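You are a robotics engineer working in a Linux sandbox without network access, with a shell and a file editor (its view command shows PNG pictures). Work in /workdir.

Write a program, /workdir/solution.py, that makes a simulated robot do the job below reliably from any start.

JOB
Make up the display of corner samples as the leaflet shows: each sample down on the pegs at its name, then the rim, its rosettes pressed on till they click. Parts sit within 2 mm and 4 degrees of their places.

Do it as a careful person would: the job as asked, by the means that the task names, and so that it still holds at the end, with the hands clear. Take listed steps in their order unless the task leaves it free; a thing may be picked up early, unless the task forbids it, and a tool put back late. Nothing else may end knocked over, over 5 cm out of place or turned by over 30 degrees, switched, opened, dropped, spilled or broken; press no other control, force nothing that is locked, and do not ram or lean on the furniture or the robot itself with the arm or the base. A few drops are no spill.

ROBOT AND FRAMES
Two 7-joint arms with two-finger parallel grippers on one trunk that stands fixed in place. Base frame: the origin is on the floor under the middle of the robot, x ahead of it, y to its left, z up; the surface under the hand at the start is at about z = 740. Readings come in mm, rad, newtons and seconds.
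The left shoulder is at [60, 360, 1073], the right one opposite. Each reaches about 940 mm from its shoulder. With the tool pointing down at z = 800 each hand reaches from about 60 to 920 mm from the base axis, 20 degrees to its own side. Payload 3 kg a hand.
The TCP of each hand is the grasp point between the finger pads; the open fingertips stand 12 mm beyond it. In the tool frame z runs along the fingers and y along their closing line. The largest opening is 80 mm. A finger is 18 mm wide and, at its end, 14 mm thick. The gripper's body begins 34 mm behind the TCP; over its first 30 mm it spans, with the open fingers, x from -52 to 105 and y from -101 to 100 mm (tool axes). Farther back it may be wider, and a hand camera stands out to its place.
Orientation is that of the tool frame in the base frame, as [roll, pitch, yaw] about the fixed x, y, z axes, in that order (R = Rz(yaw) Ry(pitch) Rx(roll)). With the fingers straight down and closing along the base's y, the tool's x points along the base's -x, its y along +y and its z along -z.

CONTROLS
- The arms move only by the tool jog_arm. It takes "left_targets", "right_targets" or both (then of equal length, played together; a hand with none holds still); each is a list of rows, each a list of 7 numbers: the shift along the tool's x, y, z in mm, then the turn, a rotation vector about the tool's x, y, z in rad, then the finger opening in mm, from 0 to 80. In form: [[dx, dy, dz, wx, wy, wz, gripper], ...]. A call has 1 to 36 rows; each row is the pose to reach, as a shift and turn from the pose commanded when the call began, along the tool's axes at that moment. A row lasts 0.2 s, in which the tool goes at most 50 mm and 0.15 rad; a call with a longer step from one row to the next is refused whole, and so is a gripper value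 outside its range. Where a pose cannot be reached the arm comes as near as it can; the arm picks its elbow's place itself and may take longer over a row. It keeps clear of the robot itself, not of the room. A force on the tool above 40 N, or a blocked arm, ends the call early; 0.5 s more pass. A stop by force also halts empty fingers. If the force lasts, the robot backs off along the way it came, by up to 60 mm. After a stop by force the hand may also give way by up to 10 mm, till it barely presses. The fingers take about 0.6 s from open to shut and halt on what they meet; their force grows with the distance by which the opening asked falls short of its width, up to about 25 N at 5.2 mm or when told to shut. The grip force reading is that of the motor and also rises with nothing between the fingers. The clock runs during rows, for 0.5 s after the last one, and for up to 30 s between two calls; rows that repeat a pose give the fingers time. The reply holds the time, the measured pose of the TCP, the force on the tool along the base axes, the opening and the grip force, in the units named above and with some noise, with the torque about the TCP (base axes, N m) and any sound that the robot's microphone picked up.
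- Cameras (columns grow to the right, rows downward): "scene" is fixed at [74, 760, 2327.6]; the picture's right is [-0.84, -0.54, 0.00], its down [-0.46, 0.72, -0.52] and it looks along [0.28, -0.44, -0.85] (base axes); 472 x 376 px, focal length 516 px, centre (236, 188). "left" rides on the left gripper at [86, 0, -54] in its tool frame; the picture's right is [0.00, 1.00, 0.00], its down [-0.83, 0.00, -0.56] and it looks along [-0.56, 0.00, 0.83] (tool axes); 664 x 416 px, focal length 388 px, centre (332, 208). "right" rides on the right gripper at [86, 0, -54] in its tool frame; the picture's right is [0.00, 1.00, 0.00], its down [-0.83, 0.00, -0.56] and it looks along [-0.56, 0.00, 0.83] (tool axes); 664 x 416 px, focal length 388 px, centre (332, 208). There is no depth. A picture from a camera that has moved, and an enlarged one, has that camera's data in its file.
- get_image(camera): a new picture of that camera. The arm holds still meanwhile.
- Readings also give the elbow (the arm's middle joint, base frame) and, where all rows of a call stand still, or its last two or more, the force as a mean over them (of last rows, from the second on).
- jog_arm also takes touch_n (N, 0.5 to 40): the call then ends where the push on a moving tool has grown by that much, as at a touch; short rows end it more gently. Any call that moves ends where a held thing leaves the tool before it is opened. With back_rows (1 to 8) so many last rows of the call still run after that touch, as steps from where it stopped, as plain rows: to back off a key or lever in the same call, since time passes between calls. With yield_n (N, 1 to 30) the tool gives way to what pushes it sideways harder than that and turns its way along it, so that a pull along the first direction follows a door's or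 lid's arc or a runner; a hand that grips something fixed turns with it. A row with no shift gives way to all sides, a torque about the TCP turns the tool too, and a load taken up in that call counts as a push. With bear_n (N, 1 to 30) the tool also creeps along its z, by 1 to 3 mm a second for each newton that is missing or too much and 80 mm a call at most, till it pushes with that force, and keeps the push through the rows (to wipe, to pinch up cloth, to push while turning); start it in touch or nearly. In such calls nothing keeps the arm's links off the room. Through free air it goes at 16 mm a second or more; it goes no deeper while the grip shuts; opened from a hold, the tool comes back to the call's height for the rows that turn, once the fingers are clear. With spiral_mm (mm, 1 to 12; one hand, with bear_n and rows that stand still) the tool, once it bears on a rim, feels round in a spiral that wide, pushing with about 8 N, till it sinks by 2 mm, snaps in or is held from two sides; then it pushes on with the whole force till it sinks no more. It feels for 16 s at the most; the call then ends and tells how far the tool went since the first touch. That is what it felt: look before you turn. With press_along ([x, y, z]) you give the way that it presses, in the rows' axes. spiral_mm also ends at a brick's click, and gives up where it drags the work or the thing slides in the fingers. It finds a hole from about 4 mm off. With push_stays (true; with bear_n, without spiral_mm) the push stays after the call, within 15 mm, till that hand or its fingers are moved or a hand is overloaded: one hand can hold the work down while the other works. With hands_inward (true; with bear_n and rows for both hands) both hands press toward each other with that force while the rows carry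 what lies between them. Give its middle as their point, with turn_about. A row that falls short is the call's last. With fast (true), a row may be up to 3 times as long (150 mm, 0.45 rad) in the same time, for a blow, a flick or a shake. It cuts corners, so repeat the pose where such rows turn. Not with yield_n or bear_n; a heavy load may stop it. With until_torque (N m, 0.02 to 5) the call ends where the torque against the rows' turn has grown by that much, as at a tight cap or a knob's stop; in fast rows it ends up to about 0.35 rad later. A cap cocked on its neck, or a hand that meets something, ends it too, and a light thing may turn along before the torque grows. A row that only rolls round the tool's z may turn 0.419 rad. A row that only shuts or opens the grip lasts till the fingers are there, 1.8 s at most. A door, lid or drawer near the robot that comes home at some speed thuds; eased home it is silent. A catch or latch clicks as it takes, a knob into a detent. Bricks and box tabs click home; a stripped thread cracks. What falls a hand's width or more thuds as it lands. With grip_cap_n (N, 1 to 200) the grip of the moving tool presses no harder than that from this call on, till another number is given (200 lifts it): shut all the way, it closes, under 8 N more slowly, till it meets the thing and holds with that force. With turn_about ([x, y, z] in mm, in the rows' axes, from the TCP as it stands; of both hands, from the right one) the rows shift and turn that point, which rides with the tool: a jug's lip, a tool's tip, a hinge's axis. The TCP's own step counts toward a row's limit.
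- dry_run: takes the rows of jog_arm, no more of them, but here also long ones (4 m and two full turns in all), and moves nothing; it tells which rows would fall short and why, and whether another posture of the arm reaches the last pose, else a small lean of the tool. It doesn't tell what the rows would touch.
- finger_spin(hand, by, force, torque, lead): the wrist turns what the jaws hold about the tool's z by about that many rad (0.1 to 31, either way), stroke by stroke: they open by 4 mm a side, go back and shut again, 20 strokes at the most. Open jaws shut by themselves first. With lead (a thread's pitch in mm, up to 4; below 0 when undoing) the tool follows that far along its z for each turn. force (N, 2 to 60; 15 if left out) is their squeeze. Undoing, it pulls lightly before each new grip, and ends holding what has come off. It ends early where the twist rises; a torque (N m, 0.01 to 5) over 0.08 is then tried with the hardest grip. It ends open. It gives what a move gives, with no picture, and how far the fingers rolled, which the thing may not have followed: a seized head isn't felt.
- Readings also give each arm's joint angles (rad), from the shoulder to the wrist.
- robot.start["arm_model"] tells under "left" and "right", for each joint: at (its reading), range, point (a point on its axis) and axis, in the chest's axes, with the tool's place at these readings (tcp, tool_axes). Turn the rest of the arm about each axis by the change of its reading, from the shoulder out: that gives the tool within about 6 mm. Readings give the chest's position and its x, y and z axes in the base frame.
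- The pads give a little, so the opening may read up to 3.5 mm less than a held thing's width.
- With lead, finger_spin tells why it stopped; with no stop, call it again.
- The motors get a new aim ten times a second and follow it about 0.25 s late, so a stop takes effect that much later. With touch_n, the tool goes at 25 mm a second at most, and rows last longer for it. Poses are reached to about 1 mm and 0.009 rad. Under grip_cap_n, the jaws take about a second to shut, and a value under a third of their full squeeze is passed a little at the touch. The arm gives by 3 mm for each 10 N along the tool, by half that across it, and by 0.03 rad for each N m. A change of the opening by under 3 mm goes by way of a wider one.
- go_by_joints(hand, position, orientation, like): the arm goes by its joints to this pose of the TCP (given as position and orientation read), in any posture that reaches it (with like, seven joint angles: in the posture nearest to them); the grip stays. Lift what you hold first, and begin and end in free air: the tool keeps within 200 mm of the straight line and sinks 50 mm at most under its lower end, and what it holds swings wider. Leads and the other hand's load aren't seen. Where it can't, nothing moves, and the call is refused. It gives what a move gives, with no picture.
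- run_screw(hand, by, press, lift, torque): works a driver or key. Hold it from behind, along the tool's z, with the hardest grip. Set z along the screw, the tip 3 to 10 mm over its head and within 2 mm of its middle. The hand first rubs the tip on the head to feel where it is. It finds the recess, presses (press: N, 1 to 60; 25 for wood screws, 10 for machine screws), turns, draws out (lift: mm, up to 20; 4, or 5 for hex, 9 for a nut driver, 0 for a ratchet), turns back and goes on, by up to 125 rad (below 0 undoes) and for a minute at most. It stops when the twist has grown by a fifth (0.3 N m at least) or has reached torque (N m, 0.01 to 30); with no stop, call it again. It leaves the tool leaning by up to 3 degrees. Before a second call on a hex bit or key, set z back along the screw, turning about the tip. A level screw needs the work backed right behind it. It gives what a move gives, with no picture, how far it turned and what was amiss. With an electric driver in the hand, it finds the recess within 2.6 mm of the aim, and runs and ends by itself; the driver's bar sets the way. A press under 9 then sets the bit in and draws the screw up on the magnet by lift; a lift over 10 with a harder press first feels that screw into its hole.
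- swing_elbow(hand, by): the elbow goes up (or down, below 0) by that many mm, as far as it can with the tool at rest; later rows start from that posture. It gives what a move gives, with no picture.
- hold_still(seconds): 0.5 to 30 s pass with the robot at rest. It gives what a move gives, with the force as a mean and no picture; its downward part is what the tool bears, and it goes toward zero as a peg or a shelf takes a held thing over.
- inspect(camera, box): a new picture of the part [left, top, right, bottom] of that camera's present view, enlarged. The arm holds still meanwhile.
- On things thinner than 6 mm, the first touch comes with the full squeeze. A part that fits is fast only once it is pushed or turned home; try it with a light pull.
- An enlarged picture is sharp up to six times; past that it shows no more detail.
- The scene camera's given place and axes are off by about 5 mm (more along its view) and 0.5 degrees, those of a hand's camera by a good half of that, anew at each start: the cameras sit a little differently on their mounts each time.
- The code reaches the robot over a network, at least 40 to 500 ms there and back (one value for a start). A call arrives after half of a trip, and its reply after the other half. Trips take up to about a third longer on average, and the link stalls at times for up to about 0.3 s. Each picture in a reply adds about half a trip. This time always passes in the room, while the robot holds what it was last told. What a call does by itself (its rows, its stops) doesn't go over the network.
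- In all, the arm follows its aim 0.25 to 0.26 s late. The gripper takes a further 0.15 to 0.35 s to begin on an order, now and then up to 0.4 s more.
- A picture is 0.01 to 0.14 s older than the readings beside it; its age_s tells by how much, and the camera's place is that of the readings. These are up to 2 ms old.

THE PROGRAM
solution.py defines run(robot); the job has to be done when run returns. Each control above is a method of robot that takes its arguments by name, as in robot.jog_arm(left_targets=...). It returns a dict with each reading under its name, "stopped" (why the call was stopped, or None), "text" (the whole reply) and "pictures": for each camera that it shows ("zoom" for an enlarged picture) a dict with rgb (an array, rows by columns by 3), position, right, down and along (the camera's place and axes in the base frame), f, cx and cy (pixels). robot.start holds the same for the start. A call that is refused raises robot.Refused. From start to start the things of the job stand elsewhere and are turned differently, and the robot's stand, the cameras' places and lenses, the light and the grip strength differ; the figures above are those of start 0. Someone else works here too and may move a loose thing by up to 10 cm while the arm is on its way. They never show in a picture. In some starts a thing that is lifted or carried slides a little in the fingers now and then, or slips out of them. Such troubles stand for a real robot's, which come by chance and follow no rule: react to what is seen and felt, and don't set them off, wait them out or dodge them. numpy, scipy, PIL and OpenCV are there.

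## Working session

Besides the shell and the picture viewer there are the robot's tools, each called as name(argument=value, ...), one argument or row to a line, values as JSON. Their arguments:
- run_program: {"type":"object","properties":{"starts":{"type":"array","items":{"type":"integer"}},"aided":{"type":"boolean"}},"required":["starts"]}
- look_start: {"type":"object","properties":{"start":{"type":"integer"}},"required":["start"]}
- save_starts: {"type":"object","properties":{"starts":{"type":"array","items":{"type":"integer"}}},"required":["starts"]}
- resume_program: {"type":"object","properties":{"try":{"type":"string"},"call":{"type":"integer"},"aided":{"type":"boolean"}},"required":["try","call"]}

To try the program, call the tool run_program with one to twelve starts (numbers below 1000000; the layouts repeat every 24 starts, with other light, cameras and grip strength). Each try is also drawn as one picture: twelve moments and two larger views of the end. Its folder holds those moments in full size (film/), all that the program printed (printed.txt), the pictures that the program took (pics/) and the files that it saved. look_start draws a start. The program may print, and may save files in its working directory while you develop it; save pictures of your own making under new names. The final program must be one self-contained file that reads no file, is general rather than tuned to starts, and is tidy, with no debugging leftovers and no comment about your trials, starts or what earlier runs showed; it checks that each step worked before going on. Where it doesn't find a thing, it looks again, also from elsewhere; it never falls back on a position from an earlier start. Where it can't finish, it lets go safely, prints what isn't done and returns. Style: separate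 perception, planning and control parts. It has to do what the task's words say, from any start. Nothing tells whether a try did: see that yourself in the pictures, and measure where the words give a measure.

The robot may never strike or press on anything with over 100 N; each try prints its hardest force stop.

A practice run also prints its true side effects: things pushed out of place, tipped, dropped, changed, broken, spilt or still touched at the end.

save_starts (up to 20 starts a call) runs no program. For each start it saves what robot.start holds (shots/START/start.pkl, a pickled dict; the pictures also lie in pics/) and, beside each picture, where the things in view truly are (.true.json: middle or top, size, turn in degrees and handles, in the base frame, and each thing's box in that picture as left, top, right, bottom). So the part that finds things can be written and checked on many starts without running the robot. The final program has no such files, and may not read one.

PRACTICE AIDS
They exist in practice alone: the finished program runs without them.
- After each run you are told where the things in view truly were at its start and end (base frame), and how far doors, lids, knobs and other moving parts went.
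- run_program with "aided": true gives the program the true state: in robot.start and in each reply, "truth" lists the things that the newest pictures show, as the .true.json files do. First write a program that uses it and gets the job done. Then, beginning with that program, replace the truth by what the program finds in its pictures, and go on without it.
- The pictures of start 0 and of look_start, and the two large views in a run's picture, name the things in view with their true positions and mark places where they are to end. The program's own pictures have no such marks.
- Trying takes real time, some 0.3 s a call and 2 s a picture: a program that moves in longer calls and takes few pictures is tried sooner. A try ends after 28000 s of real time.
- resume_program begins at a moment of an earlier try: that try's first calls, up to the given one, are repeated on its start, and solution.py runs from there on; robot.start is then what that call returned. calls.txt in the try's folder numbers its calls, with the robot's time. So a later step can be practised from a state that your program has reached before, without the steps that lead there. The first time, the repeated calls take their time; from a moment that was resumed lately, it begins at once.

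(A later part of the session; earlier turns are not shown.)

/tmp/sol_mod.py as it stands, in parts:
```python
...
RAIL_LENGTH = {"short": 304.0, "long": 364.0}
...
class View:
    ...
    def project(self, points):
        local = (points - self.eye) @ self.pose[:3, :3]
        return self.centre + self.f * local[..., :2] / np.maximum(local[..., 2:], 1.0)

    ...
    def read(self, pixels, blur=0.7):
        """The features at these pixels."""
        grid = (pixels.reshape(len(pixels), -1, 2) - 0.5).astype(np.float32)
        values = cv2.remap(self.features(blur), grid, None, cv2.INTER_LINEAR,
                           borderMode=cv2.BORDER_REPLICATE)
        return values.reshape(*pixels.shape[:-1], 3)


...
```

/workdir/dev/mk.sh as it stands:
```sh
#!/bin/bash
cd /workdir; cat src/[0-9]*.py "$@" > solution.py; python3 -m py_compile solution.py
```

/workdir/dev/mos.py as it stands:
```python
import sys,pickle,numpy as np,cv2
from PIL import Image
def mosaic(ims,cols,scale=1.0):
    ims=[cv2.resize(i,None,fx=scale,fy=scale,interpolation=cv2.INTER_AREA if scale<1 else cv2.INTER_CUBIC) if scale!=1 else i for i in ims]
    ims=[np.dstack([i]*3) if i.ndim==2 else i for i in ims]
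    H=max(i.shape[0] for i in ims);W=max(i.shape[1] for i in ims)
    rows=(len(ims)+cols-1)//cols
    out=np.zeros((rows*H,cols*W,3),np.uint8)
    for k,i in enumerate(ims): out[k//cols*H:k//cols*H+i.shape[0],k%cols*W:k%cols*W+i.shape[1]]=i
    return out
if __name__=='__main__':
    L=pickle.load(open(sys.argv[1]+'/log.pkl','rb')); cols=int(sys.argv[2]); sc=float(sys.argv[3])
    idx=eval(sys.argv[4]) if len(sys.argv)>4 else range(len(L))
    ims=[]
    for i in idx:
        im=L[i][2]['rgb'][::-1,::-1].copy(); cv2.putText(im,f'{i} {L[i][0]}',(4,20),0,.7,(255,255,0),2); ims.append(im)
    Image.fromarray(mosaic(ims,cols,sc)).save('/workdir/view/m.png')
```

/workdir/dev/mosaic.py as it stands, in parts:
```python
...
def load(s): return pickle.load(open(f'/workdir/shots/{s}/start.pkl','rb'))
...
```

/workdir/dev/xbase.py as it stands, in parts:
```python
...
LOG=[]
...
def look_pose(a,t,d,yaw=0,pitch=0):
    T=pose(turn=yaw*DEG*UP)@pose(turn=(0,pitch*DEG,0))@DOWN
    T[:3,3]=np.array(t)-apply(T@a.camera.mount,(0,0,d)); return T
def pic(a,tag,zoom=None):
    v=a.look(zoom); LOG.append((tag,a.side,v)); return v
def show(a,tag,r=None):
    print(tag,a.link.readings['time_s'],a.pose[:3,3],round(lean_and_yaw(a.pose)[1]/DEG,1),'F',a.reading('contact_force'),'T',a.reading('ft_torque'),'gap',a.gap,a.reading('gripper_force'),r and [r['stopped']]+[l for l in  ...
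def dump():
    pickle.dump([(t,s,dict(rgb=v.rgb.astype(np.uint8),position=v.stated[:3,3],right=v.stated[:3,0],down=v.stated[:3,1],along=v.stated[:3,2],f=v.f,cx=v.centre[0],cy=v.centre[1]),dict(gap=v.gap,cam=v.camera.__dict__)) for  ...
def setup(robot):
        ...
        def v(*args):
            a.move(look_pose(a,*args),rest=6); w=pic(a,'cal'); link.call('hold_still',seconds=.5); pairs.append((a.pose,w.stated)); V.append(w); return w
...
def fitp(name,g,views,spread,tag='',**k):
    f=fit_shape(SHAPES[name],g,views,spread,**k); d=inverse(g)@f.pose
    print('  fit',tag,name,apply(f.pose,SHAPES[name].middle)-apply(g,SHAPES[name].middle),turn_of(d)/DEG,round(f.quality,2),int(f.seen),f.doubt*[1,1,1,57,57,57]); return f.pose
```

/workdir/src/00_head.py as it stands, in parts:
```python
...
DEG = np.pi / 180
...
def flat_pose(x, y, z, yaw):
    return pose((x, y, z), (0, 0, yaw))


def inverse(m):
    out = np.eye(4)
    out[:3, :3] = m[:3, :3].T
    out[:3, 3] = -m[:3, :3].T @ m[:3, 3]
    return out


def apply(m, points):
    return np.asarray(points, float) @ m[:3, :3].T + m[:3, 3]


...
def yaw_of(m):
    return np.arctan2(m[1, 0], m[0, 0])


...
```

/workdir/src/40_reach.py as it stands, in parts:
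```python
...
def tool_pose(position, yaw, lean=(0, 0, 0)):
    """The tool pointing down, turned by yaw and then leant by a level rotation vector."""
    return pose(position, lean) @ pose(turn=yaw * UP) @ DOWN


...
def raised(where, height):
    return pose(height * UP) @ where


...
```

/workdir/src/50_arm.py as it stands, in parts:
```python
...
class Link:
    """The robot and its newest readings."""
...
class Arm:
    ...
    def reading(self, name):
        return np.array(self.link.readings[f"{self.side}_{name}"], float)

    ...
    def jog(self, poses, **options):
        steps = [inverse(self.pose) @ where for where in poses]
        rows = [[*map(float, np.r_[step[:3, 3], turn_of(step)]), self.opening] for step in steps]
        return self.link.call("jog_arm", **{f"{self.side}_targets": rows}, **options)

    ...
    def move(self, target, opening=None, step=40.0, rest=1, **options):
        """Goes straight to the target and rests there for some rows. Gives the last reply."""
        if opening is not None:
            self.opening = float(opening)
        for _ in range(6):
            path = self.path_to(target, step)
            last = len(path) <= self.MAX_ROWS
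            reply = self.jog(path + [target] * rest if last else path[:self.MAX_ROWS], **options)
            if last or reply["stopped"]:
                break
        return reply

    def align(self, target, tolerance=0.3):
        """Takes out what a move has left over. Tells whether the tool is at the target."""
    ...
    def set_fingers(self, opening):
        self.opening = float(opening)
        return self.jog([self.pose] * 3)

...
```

View /workdir/view/m.png

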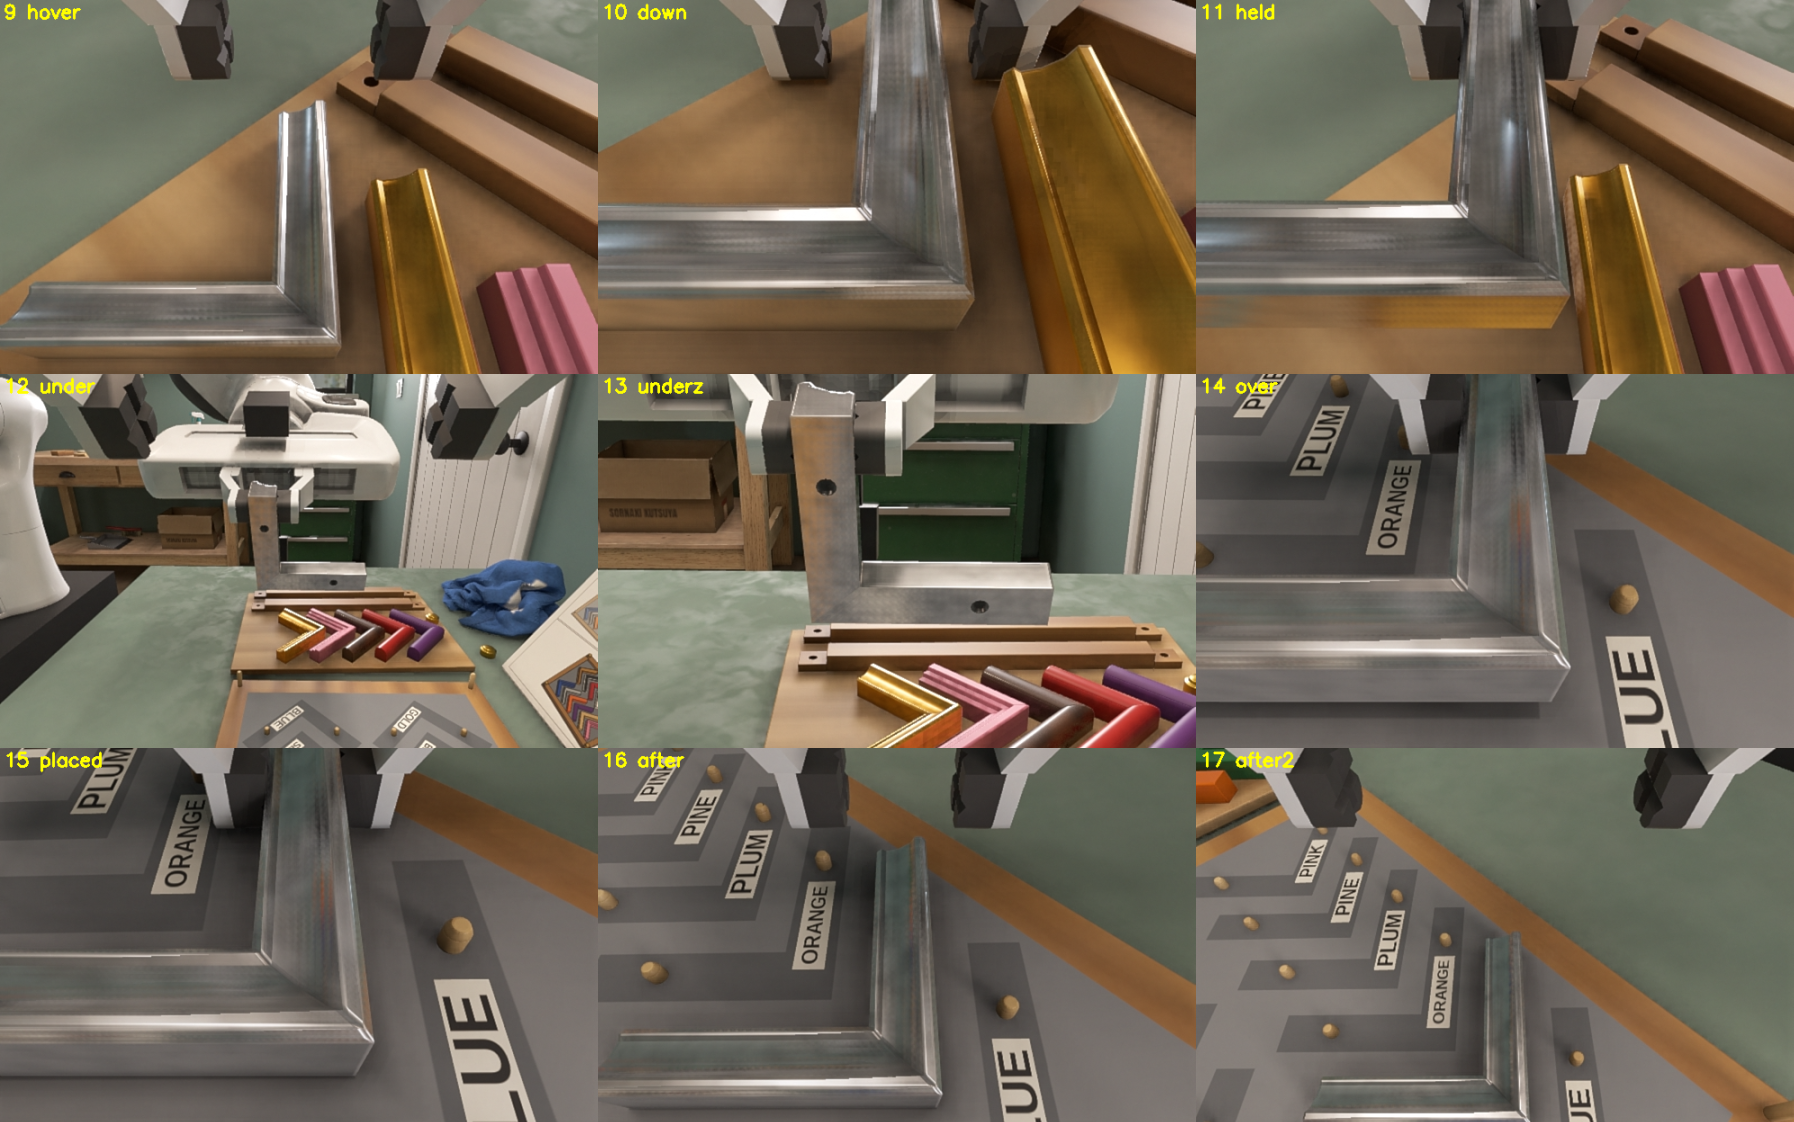

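```bash
cd /workdir && cat > dev/x2.py <<'E'
def zoomat(a,v,p,w,tag):
    u=v.project(np.array(p,float)); h=w*416/664; u=np.clip(u,[w/2,h/2],[664-w/2,416-h/2])
    return pic(a,tag,[int(x) for x in (u[0]-w/2,u[1]-h/2,u[0]+w/2,u[1]+h/2)])
def rail(link,a,w,home,name,P,S,watch):
    G=tool_pose((0,0,13),0)
    a.move(raised(P@G,260),opening=80,rest=5); v1=pic(a,'above')
    P=fitp(name,P,[v1],[4,4,.5,.01,.01,.03])
    a.move(raised(P@G,110),rest=5); v2=pic(a,'hover')
    P=fitp(name,P,[v1,v2],[2,2,2,.01,.01,.01])
    a.move(raised(P@G,25),opening=32,rest=3);a.align(raised(P@G,25))
    r=a.move(P@G,step=10,touch_n=6); a.align(P@G)
    r=a.set_fingers(0); show(a,'shut'); H=inverse(a.pose)@P
    r=a.move(raised(a.pose,60),step=15,rest=5); show(a,'lift')
    a.move(raised(S@inverse(H),60),step=25); a.move(raised(S@inverse(H),27),rest=3); a.align(raised(S@inverse(H),27)); v=pic(a,'over')
    w.move(raised(watch,60)); w.move(watch,rest=6); u=pic(w,'watch'); e=RAIL_LENGTH[name]/2-11
    Z=[zoomat(w,u,apply(S,(k*e,0,24)),110,'end') for k in(1,-1)]
    Q=fitp(name,v.tool@H,[v,u]+Z,[3,1,3,.005,.04,.01],'over',frame=v.tool); H=inverse(v.tool)@Q
    print(a.align(raised(S@inverse(H),24)))
    r=a.move(raised(S@inverse(H),-2),step=4,touch_n=5); show(a,'placed'); print((S@inverse(H))[:3,3],r['stopped'])
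    Z=[zoomat(w,u,apply(S,(k*e,0,14)),110,'end') for k in(1,-1)]
    r=a.set_fingers(32); show(a,'open')
    a.move(raised(a.pose,80),rest=5); u=pic(w,'after')
    Z=[zoomat(w,u,apply(S,(k*e,0,14)),110,'end') for k in(1,-1)]
    fitp(name,S,[u]+Z,[2,2,2,.04,.01,.01],'after')
    w.move(raised(w.pose,80)); w.move(home[w.side]); a.move(home[a.side])
def run(robot):
  try:
    link,A,home,board=setup(robot); LOG.clear()
    l,r=A['left'],A['right']
    rail(link,l,r,home,'short',flat_pose(654,310,751,2*DEG),board@flat_pose(0,171,0,0),look_pose(r,apply(board,(0,171,30)),330,90,-15))
    rail(link,r,l,home,'long',flat_pose(680,-441,751,0),board@flat_pose(-141,0,0,90*DEG),look_pose(l,apply(board,(-141,0,30)),330,-180,-5))
  finally: dump()
E
dev/mk.sh dev/xbase.py dev/x2.py
```

```text
(no output)
```

run_program(
  starts=[0],
  aided=true,
)

```text
start 0: the program ran to its end; ended at 198 s after 119 calls; force stops 1, the hardest at 40 N; side effects: none; picture: runs/011_start0/film.png
truly, at the start (base frame, mm): gold corner sample middle [566.0, 212.0, 761.0], turned 137.0 degrees; black corner sample middle [679.0, -346.0, 760.0], turned 135.0 degrees; red corner sample middle [702.0, 216.0, 761.0], turned 137.0 degrees; white corner sample middle [770.0, -346.0, 761.0], turned 135.0 degrees; green corner sample middle [543.0, -346.0, 760.0], turned 135.0 degrees; brown corner sample middle [656.0, 215.0, 761.0], turned 137.0 degrees; blue corner sample middle [634.0, -346.0, 761.0], turned 135.0 degrees; silver corner sample middle [520.0, 210.0, 761.0], turned 137.0 degrees; orange corner sample middle [588.0, -346.0, 760.0], turned 135.0 degrees; purple corner sample middle [747.0, 218.0, 761.0], turned 137.0 degrees; beige corner sample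 middle [725.0, -346.0, 760.0], turned 135.0 degrees; pink corner sample middle [611.0, 213.0, 761.0], turned 137.0 degrees; short rim rail middle [654.0, 310.0, 758.0], turned 2.0 degrees; long rim rail middle [680.0, -441.0, 758.0], turned 0.0 degrees; short rim rail middle [653.0, 358.0, 758.0], turned 2.0 degrees; long rim rail middle [680.0, -489.0, 758.0], turned 0.0 degrees
truly, at the end (base frame, mm): gold corner sample middle [566.0, 216.0, 761.0], turned 137.0 degrees; black corner sample middle [679.0, -346.0, 760.0], turned 135.0 degrees; red corner sample middle [702.0, 220.0, 761.0], turned 137.0 degrees; white corner sample middle [770.0, -346.0, 761.0], turned 135.0 degrees; green corner sample middle [543.0, -346.0, 760.0], turned 135.0 degrees; brown corner sample middle [657.0, 219.0, 761.0], turned 137.0 degrees; blue corner sample middle [634.0, -346.0, 761.0], turned 135.0 degrees; silver corner sample middle [520.0, 214.0, 761.0], turned 137.0 degrees; orange corner sample middle [588.0, -346.0, 760.0], turned 135.0 degrees; purple corner sample middle [748.0, 221.0, 761.0], turned 137.0 degrees; beige corner sample middle [725.0, -346.0, 760.0], turned 135.0 degrees; pink corner sample middle [611.0, 217.0, 761.0], turned 137.0 degrees; short rim rail middle [655.0, 104.0, 772.0], turned -1.0 degrees; long rim rail middle [514.0, -66.0, 763.0], turned 90.0 degrees; short rim rail middle [653.0, 362.0, 758.0], turned 2.0 degrees; long rim rail middle [680.0, -489.0, 758.0], turned 0.0 degrees
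board [654.74 -66.06 754.22] 0.009646756582308725 0.15750285103150663 8
  fit  short [-0.3   0.01 -0.2 ] [0.   0.16 0.09] 0.76 434 [0.54 0.07 0.25 0.28 0.26 0.05]
  fit  short [ 0.15 -0.04 -1.54] [ 0.03 -0.65 -0.18] 0.78 832 [0.41 0.04 0.42 0.27 0.18 0.03]
shut 85.3 [654.3 308.7 763.2] 1.8 F [-1.  -0.6  7.1] T [-0.2   0.07 -0.01] gap 21.6 24.9 None
lift 88.0 [652.8 309.5 818.9] 1.8 F [ 0.1 -0.8 -0.2] T [-0.01  0.    0.01] gap 21.6 25.0 None
  fit over short [2.16 0.09 1.19] [-0.12  1.17  0.8 ] 0.61 1372 [0.13 0.08 0.07 0.12 0.07 0.08]
True
placed 112.6 [653.5 103.6 787.1] -1.1 F [ 0.3  0.4 -0.4] T [0.   0.05 0.07] gap 21.6 24.3 None
[652.9  103.56 766.91] stopped in row 3 (left hand): the force on the tool changed by as much as was asked; the commanded pose now lies on the row's line, as far along as the tool got
open 114.6 [653.6 103.7 787.2] -1.1 F [0.4 0.8 0.1] T [0.02 0.   0.04] gap 31.6 0.1 None
  fit after short [ 1.82 -1.19  1.83] [ 0.76  0.09 -0.16] 0.4 1247 [0.23 0.16 0.16 0.42 0.16 0.16]
  fit  long [-0.45  0.17 -0.1 ] [-0.    0.14  0.08] 0.81 451 [0.74 0.07 0.25 0.28 0.26 0.04]
  fit  long [ 0.57  0.22 -1.47] [ 0.03 -0.34 -0.02] 0.78 871 [0.51 0.04 0.45 0.28 0.17 0.03]
shut 149.3 [ 681.  -439.9  763.2] -0.0 F [1.3 0.5 0.2] T [ 0.04 -0.02 -0.03] gap 28.8 0.3 None
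lift 151.9 [ 680.9 -440.2  822.6] -0.0 F [ 0.5  0.8 -1.4] T [-0.01 -0.01  0.03] gap 21.3 25.0 None
  fit over long [-1.52  0.66 -3.61] [-0.03 -2.16  0.18] 0.3 1478 [0.28 0.1  0.14 0.14 0.14 0.11]
True
placed 180.7 [514.9 -65.1 790.8] 89.8 F [-0.8 -0.5  0.5] T [0.   0.   0.06] gap 21.3 25.3 None
[514.57 -65.44 771.57] stopped in row 3 (right hand): the force on the tool changed by as much as was asked; the commanded pose now lies on the row's line, as far along as the tool got
open 182.9 [514.9 -65.  790.7] 89.8 F [-0.4 -0.4  0.2] T [0.03 0.   0.01] gap 32.1 0.0 None
  fit after long [-0.76 -0.28  1.18] [ 0.21 -0.87 -0.1 ] 0.77 1349 [0.08 0.37 0.1  0.18 0.19 0.14]
```

```bash
cd /workdir && python3 dev/mos.py runs/011_start0 4 0.68 "[0,1,2,3,4,5,8,9,13,14,15,16,17,18,19,21]"; grep -n -i "stop" runs/011_start0/calls.txt | cut -c1-250 | head
```

```text
(no output)
```

View /workdir/view/m.png

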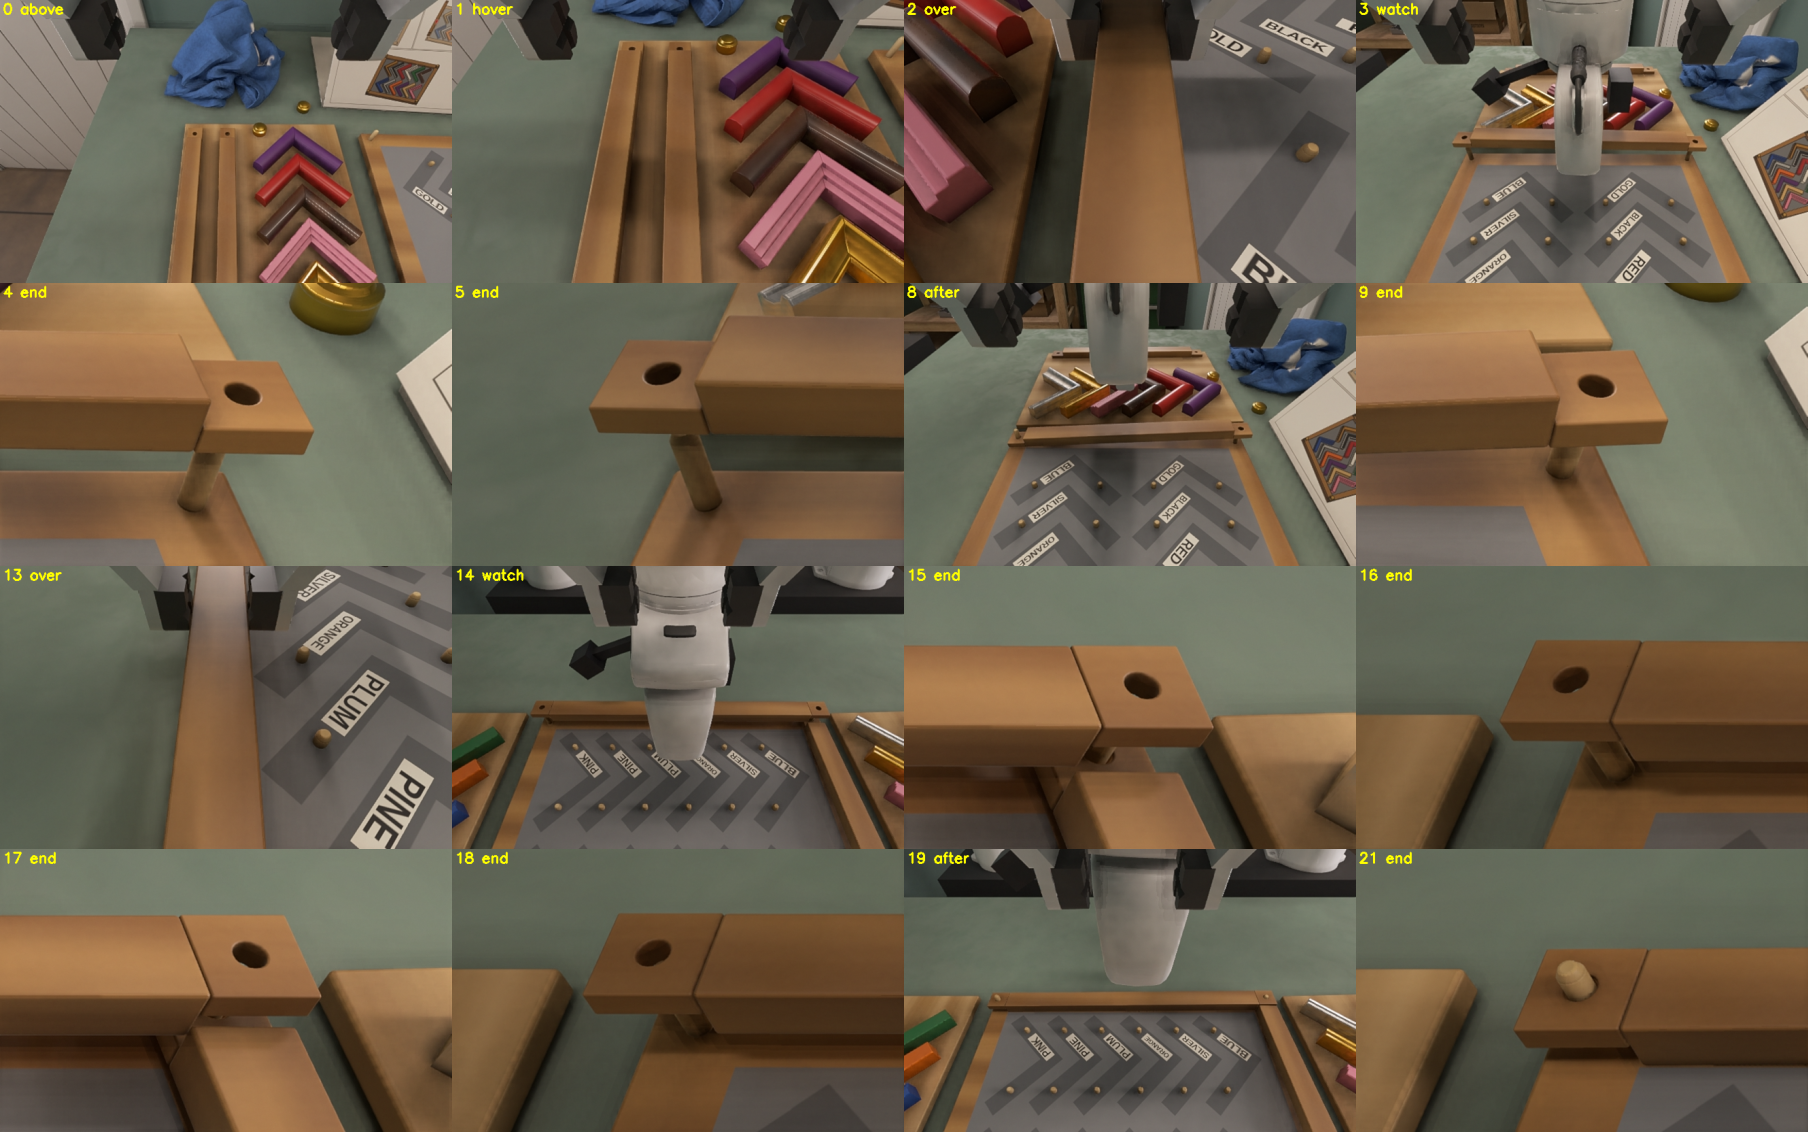

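```bash
cd /workdir && ls runs/011_start0 && sed -n '36,119p' runs/011_start0/calls.txt | cut -c1-110 | awk 'NR%1==0' | grep -v "get_image\|inspect" | head -12; python3 - <<'E'
import pickle,numpy as np
L=pickle.load(open('/workdir/runs/011_start0/log.pkl','rb'))
for i in (3,4,8,14,15,19): print(i,L[i][0],L[i][1],np.round(L[i][2]['position'],1),np.round(L[i][2]['along'],3))
E
```

```text
calls.txt
film
film.png
log.pkl
pics
printed.txt
solution.py
36 70.0 s jog_arm
37 71.5 s jog_arm
38 72.9 s jog_arm
39 74.4 s jog_arm
40 75.9 s jog_arm
41 77.8 s jog_arm
42 79.2 s jog_arm
43 80.7 s jog_arm
44 82.2 s jog_arm
45 83.7 s jog_arm
46 85.3 s jog_arm
47 88.0 s jog_arm
3 watch right [ 654.9 -143.7  998.6] [ 0.003  0.758 -0.652]
4 end right [ 654.9 -143.7  998.6] [ 0.003  0.758 -0.652]
8 after right [ 654.8 -143.8  998.6] [ 0.003  0.758 -0.652]
14 watch left [ 723.6  -66.7 1040.2] [-0.636 -0.002 -0.772]
15 end left [ 723.6  -66.7 1040.2] [-0.636 -0.002 -0.772]
19 after left [ 723.6  -66.7 1040.2] [-0.636 -0.002 -0.772]
```

View /workdir/runs/011_start0/film.png

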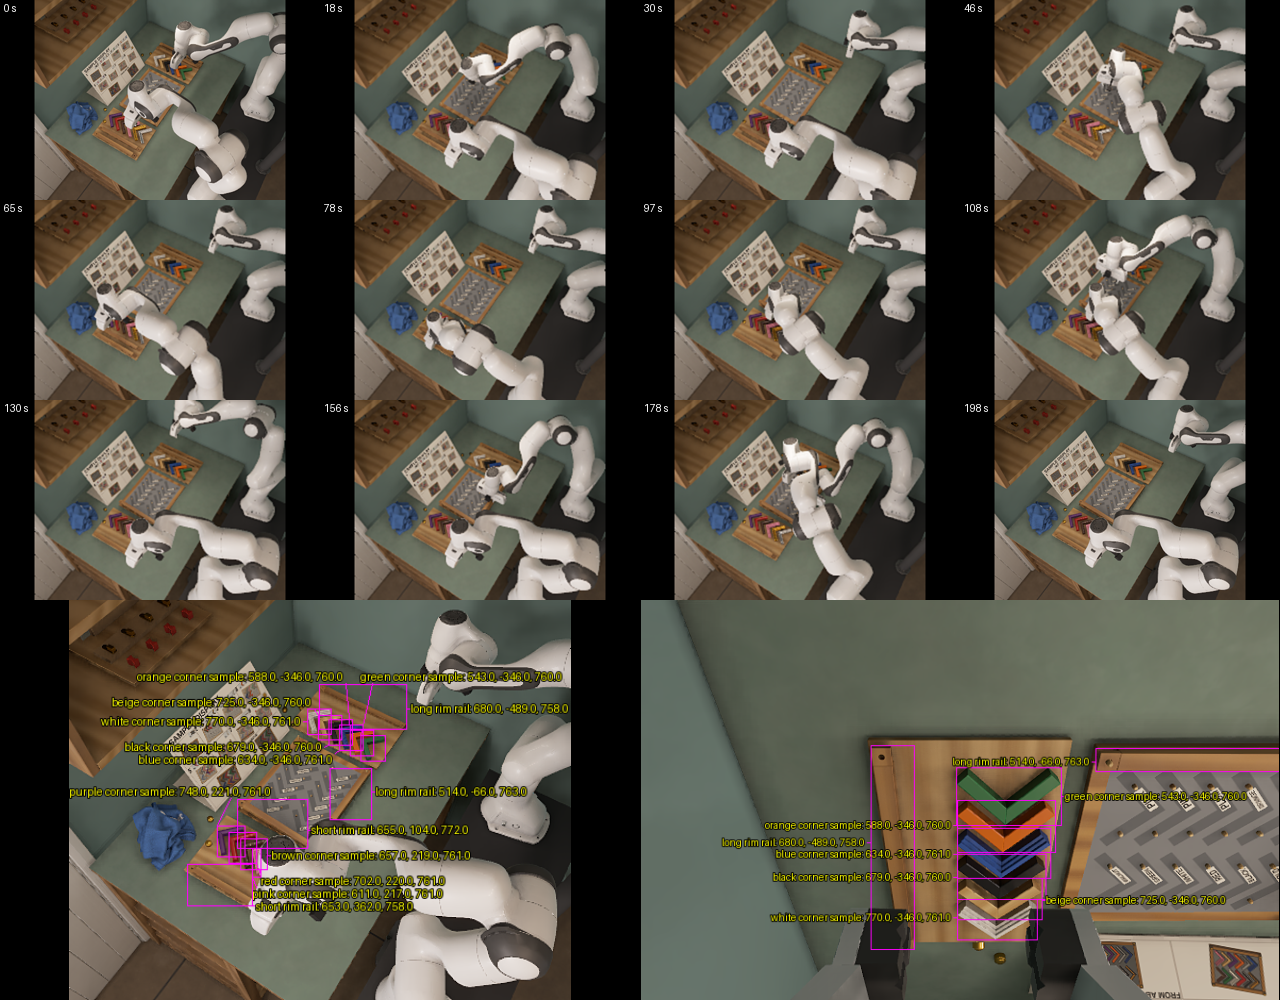

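```bash
cd /workdir && python3 - <<'E'
p='src/50_arm.py'; s=open(p).read()
s=s.replace('''        self.opening = float(opening)
        return self.jog([self.pose] * 3)
''','''        """Opens or shuts the fingers and waits till they have come to rest."""
        self.opening = float(opening)
        for _ in range(4):
            self.link.call("jog_arm", **{f"{self.side}_targets": [[0.0] * 6 + [self.opening]] * 2})
            if abs(self.gap - opening) < 1.5 or self.reading("gripper_force") > 10:
                break
''')
open(p,'w').write(s)
E
cat >> dev/xbase.py <<'E'
_call=Link.call
def call(self,control,**k):
    r=_call(self,control,**k); self.n=getattr(self,'n',0)+1
    x={a:b for a,b in r.items() if not a.startswith(('left_','right_','chest','time','truth','pictures','text','stopped','left joints','right joints'))}
    if (r.get('stopped') and 'as much as was asked' not in r['stopped']) or (x and control=='jog_arm' and not all('stopped' in a for a in x)): print('   !!',self.n,r.get('time_s'),r.get('stopped'),x)
    return r
Link.call=call
def zoomat(a,v,p,w,tag):
    u=v.project(np.array(p,float)); h=w*416/664; u=np.clip(u,[w/2,h/2],[664-w/2,416-h/2])
    return pic(a,tag,[int(x) for x in (u[0]-w/2,u[1]-h/2,u[0]+w/2,u[1]+h/2)])
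E
cat > dev/x3.py <<'E'
def rail(link,a,home,name,P,S):
    G=tool_pose((0,0,14.5),0); e=RAIL_LENGTH[name]/2; V=[]
    for k in (1,-1):
        a.move(look_pose(a,apply(P,(k*(e-40),0,14)),210,yaw_of(P)/DEG,15),opening=80,rest=5); V.append(pic(a,'end'))
    P=fitp(name,P,V,[4,4,2,.01,.01,.03])
    a.move(raised(P@G,25),opening=32,rest=3);a.align(raised(P@G,25))
    r=a.move(P@G,step=10,touch_n=6); a.align(P@G,.6)
    a.set_fingers(0); show(a,'shut'); H=inverse(a.pose)@P
    r=a.move(raised(a.pose,60),step=15,rest=5); show(a,'lift')
    a.move(raised(S@inverse(H),60),step=25); a.move(raised(S@inverse(H),27),rest=3); v=pic(a,'over')
    Q=fitp(name,v.tool@H,[v],[.01,1,3,.005,.04,.01],'over',frame=v.tool); H=inverse(v.tool)@Q
    print(a.align(raised(S@inverse(H),24)))
    r=a.move(raised(S@inverse(H),-2),step=4,touch_n=8); show(a,'placed'); print((S@inverse(H))[:3,3],r['stopped'])
    a.set_fingers(32); show(a,'open')
    a.move(raised(a.pose,80)); V=[]
    for k in (1,-1):
        a.move(look_pose(a,apply(S,(k*(e-40),0,14)),210,yaw_of(S)/DEG,15),opening=80,rest=5); V.append(pic(a,'after'))
    fitp(name,S,V,[2,2,2,.04,.01,.01],'after')
    a.move(home[a.side])
def run(robot):
  try:
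    link,A,home,board=setup(robot); LOG.clear()
    l,r=A['left'],A['right']
    rail(link,l,home,'short',flat_pose(654,310,751,2*DEG),board@flat_pose(0,171,0,0))
    rail(link,r,home,'long',flat_pose(680,-441,751,0),board@flat_pose(-141,0,0,90*DEG))
    a=l; V=[]
    for t in ((760,250,750),(800,270,750)):
        a.move(look_pose(a,t,230,0,0),rest=5); V.append(pic(a,'ros'))
    print([t for t in link.readings['truth'] if 'ros' in t['name']])
  finally: dump()
E
dev/mk.sh dev/xbase.py dev/x3.py; python3 -c "
import pickle
for t in pickle.load(open('/workdir/runs/009_start0/ros.pkl','rb')): print(t)"
```

```text
(no output)
```

run_program(
  starts=[0],
  aided=true,
)

```text
start 0: the program ran to its end; ended at 172 s after 95 calls; force stops 1, the hardest at 40 N; side effects: none; picture: runs/012_start0/film.png
truly, at the start (base frame, mm): gold corner sample middle [566.0, 212.0, 761.0], turned 137.0 degrees; black corner sample middle [679.0, -346.0, 760.0], turned 135.0 degrees; red corner sample middle [702.0, 216.0, 761.0], turned 137.0 degrees; white corner sample middle [770.0, -346.0, 761.0], turned 135.0 degrees; green corner sample middle [543.0, -346.0, 760.0], turned 135.0 degrees; brown corner sample middle [656.0, 215.0, 761.0], turned 137.0 degrees; blue corner sample middle [634.0, -346.0, 761.0], turned 135.0 degrees; silver corner sample middle [520.0, 210.0, 761.0], turned 137.0 degrees; orange corner sample middle [588.0, -346.0, 760.0], turned 135.0 degrees; purple corner sample middle [747.0, 218.0, 761.0], turned 137.0 degrees; beige corner sample middle [725.0, -346.0, 760.0], turned 135.0 degrees; pink corner sample middle [611.0, 213.0, 761.0], turned 137.0 degrees; short rim rail middle [654.0, 310.0, 758.0], turned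 2.0 degrees; long rim rail middle [680.0, -441.0, 758.0], turned 0.0 degrees; short rim rail middle [653.0, 358.0, 758.0], turned 2.0 degrees; long rim rail middle [680.0, -489.0, 758.0], turned 0.0 degrees
truly, at the end (base frame, mm): black corner sample middle [679.0, -346.0, 760.0], turned 135.0 degrees; red corner sample middle [702.0, 216.0, 761.0], turned 137.0 degrees; white corner sample middle [770.0, -346.0, 761.0], turned 135.0 degrees; green corner sample middle [543.0, -346.0, 760.0], turned 135.0 degrees; brown corner sample middle [656.0, 215.0, 761.0], turned 137.0 degrees; blue corner sample middle [634.0, -346.0, 761.0], turned 135.0 degrees; orange corner sample middle [588.0, -346.0, 760.0], turned 135.0 degrees; purple corner sample middle [747.0, 218.0, 761.0], turned 137.0 degrees; beige corner sample middle [725.0, -346.0, 760.0], turned 135.0 degrees; short rim rail middle [655.0, 105.0, 761.0], turned 0.0 degrees; long rim rail middle [514.0, -66.0, 761.0], turned 90.0 degrees; short rim rail middle [653.0, 358.0, 758.0], turned 2.0 degrees; long rim rail middle [680.0, -489.0, 758.0], turned 0.0 degrees; brass rosette middle [806.0, 267.0, 758.0], turned 92.0 degrees; brass rosette middle [863.0, 192.0, 747.0], turned 5.0 degrees; brass rosette middle [921.0, -331.0, 747.0], turned -158.0 degrees
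   !! 66 122.8 None {'stops so far': '1, the hardest at 40 N'}
   !! 67 124.3 None {'stops so far': '1, the hardest at 40 N'}
   !! 68 125.8 None {'stops so far': '1, the hardest at 40 N'}
   !! 69 127.3 None {'stops so far': '1, the hardest at 40 N'}
   !! 70 129.2 None {'stops so far': '1, the hardest at 40 N'}
   !! 71 130.7 None {'stops so far': '1, the hardest at 40 N'}
   !! 72 132.1 None {'stops so far': '1, the hardest at 40 N'}
   !! 73 133.6 None {'stops so far': '1, the hardest at 40 N'}
   !! 74 135.1 None {'stops so far': '1, the hardest at 40 N'}
   !! 75 136.6 None {'stops so far': '1, the hardest at 40 N'}
shut 136.6 [ 680.5 -440.3  763.8] 0.3 F [-0.4  0.2  3.9] T [ 0.02 -0.14  0.01] gap 21.6 25.7 None
   !! 76 139.3 None {'stops so far': '1, the hardest at 40 N'}
lift 139.3 [ 680.2 -440.9  822.1] 0.4 F [ 0.4 -0.1 -0.9] T [ 0.   -0.05 -0.02] gap 21.6 25.2 None
   !! 77 143.6 None {'stops so far': '1, the hardest at 40 N'}
   !! 78 145.1 None {'stops so far': '1, the hardest at 40 N'}
  fit over long [-0.34  0.01  1.14] [ 0.   -0.04 -0.03] 0.97 111 [0.   0.12 0.51 0.14 0.56 0.13]
   !! 80 146.8 None {'stops so far': '1, the hardest at 40 N'}
   !! 81 148.3 None {'stops so far': '1, the hardest at 40 N'}
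   !! 82 149.7 None {'stops so far': '1, the hardest at 40 N'}
   !! 83 151.2 None {'stops so far': '1, the hardest at 40 N'}
True
   !! 84 152.9 stopped in row 5 (right hand): the force on the tool changed by as much as was asked; the commanded pose now lies on the row's line, as far along as the tool got {'stops so far': '1, the hardest at 40 N'}
placed 152.9 [513.6 -66.  779.2] 90.5 F [-0.9  0.6  0.1] T [0.02 0.   0.02] gap 21.6 25.3 None
[513.68 -65.79 768.13] stopped in row 5 (right hand): the force on the tool changed by as much as was asked; the commanded pose now lies on the row's line, as far along as the tool got
   !! 85 154.2 None {'stops so far': '1, the hardest at 40 N'}
open 154.2 [513.5 -66.  779.3] 90.4 F [0.2 0.1 0.9] T [ 0.   -0.01  0.  ] gap 31.7 0.1 None
   !! 86 155.7 None {'stops so far': '1, the hardest at 40 N'}
   !! 87 158.1 None {'stops so far': '1, the hardest at 40 N'}
   !! 89 161.6 None {'stops so far': '1, the hardest at 40 N'}
  fit after long [ 0.27  1.07 -1.17] [0.   0.33 0.16] 0.87 671 [0.04 0.16 0.46 0.12 0.28 0.02]
   !! 91 165.8 None {'stops so far': '1, the hardest at 40 N'}
   !! 92 169.5 None {'stops so far': '1, the hardest at 40 N'}
   !! 94 171.8 None {'stops so far': '1, the hardest at 40 N'}
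[]
```

```bash
cd /workdir && grep -v "None {'stops so" runs/012_start0/printed.txt | head -16 | cut -c1-420; python3 dev/mos.py runs/012_start0 4 0.68; sed -i "s/'stopped','left joints'/'stopped','stops so','left joints'/" dev/xbase.py
```

```text
board [654.76 -66.01 754.05] -0.0433447816610376 0.1761546703794301 8
  fit  short [ 1.04  0.02 -2.93] [-0.11 -0.24 -0.03] 0.81 716 [0.14 0.03 0.44 0.27 0.12 0.02]
   !! 43 81.7 stopped in row 1 (left hand): the force on the tool passed its limit at 40 N (the readings are from after the stop); the commanded pose is now the measured one {'stops so far': '1, the hardest at 40 N'}
shut 83.2 [654.5 310.4 763.3] 1.8 F [-0.3 -0.8 -0.3] T [ 0.   -0.06 -0.02] gap 21.6 24.5 None
lift 85.9 [654.5 310.3 823.3] 1.8 F [ 0.3 -0.4  0.2] T [0.   0.01 0.01] gap 21.6 24.6 None
  fit over short [-0.02  0.38  1.76] [ 0.    0.16 -0.04] 0.98 109 [0.   0.11 0.49 0.14 0.54 0.13]
True
placed 98.6 [654.6 105.2 766.4] -0.3 F [-1.5  2.   3.8] T [-0.05  0.12  0.06] gap 21.6 25.4 None
[654.4  105.   767.52] None
open 100.5 [654.5 105.3 766.4] -0.3 F [0.  0.2 0.7] T [ 0.01  0.01 -0.02] gap 31.7 0.0 None
  fit after short [-0.24  0.33 -0.21] [-0.51  0.27 -0.12] 0.87 706 [0.15 0.06 0.42 0.58 0.11 0.02]
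   !! 61 114.9 None {'right hand out of reach, approached as far as the arm can': 'row 12 (row 12: the arm is stretched; short by 16.0 mm and 0.0 rad)', 'stops so far': '1, the hardest at 40 N'}
  fit  long [ 0.4   0.28 -2.42] [-0.   -0.15  0.07] 0.84 694 [0.16 0.04 0.45 0.28 0.11 0.02]
shut 136.6 [ 680.5 -440.3  763.8] 0.3 F [-0.4  0.2  3.9] T [ 0.02 -0.14  0.01] gap 21.6 25.7 None
lift 139.3 [ 680.2 -440.9  822.1] 0.4 F [ 0.4 -0.1 -0.9] T [ 0.   -0.05 -0.02] gap 21.6 25.2 None
  fit over long [-0.34  0.01  1.14] [ 0.   -0.04 -0.03] 0.97 111 [0.   0.12 0.51 0.14 0.56 0.13]
```

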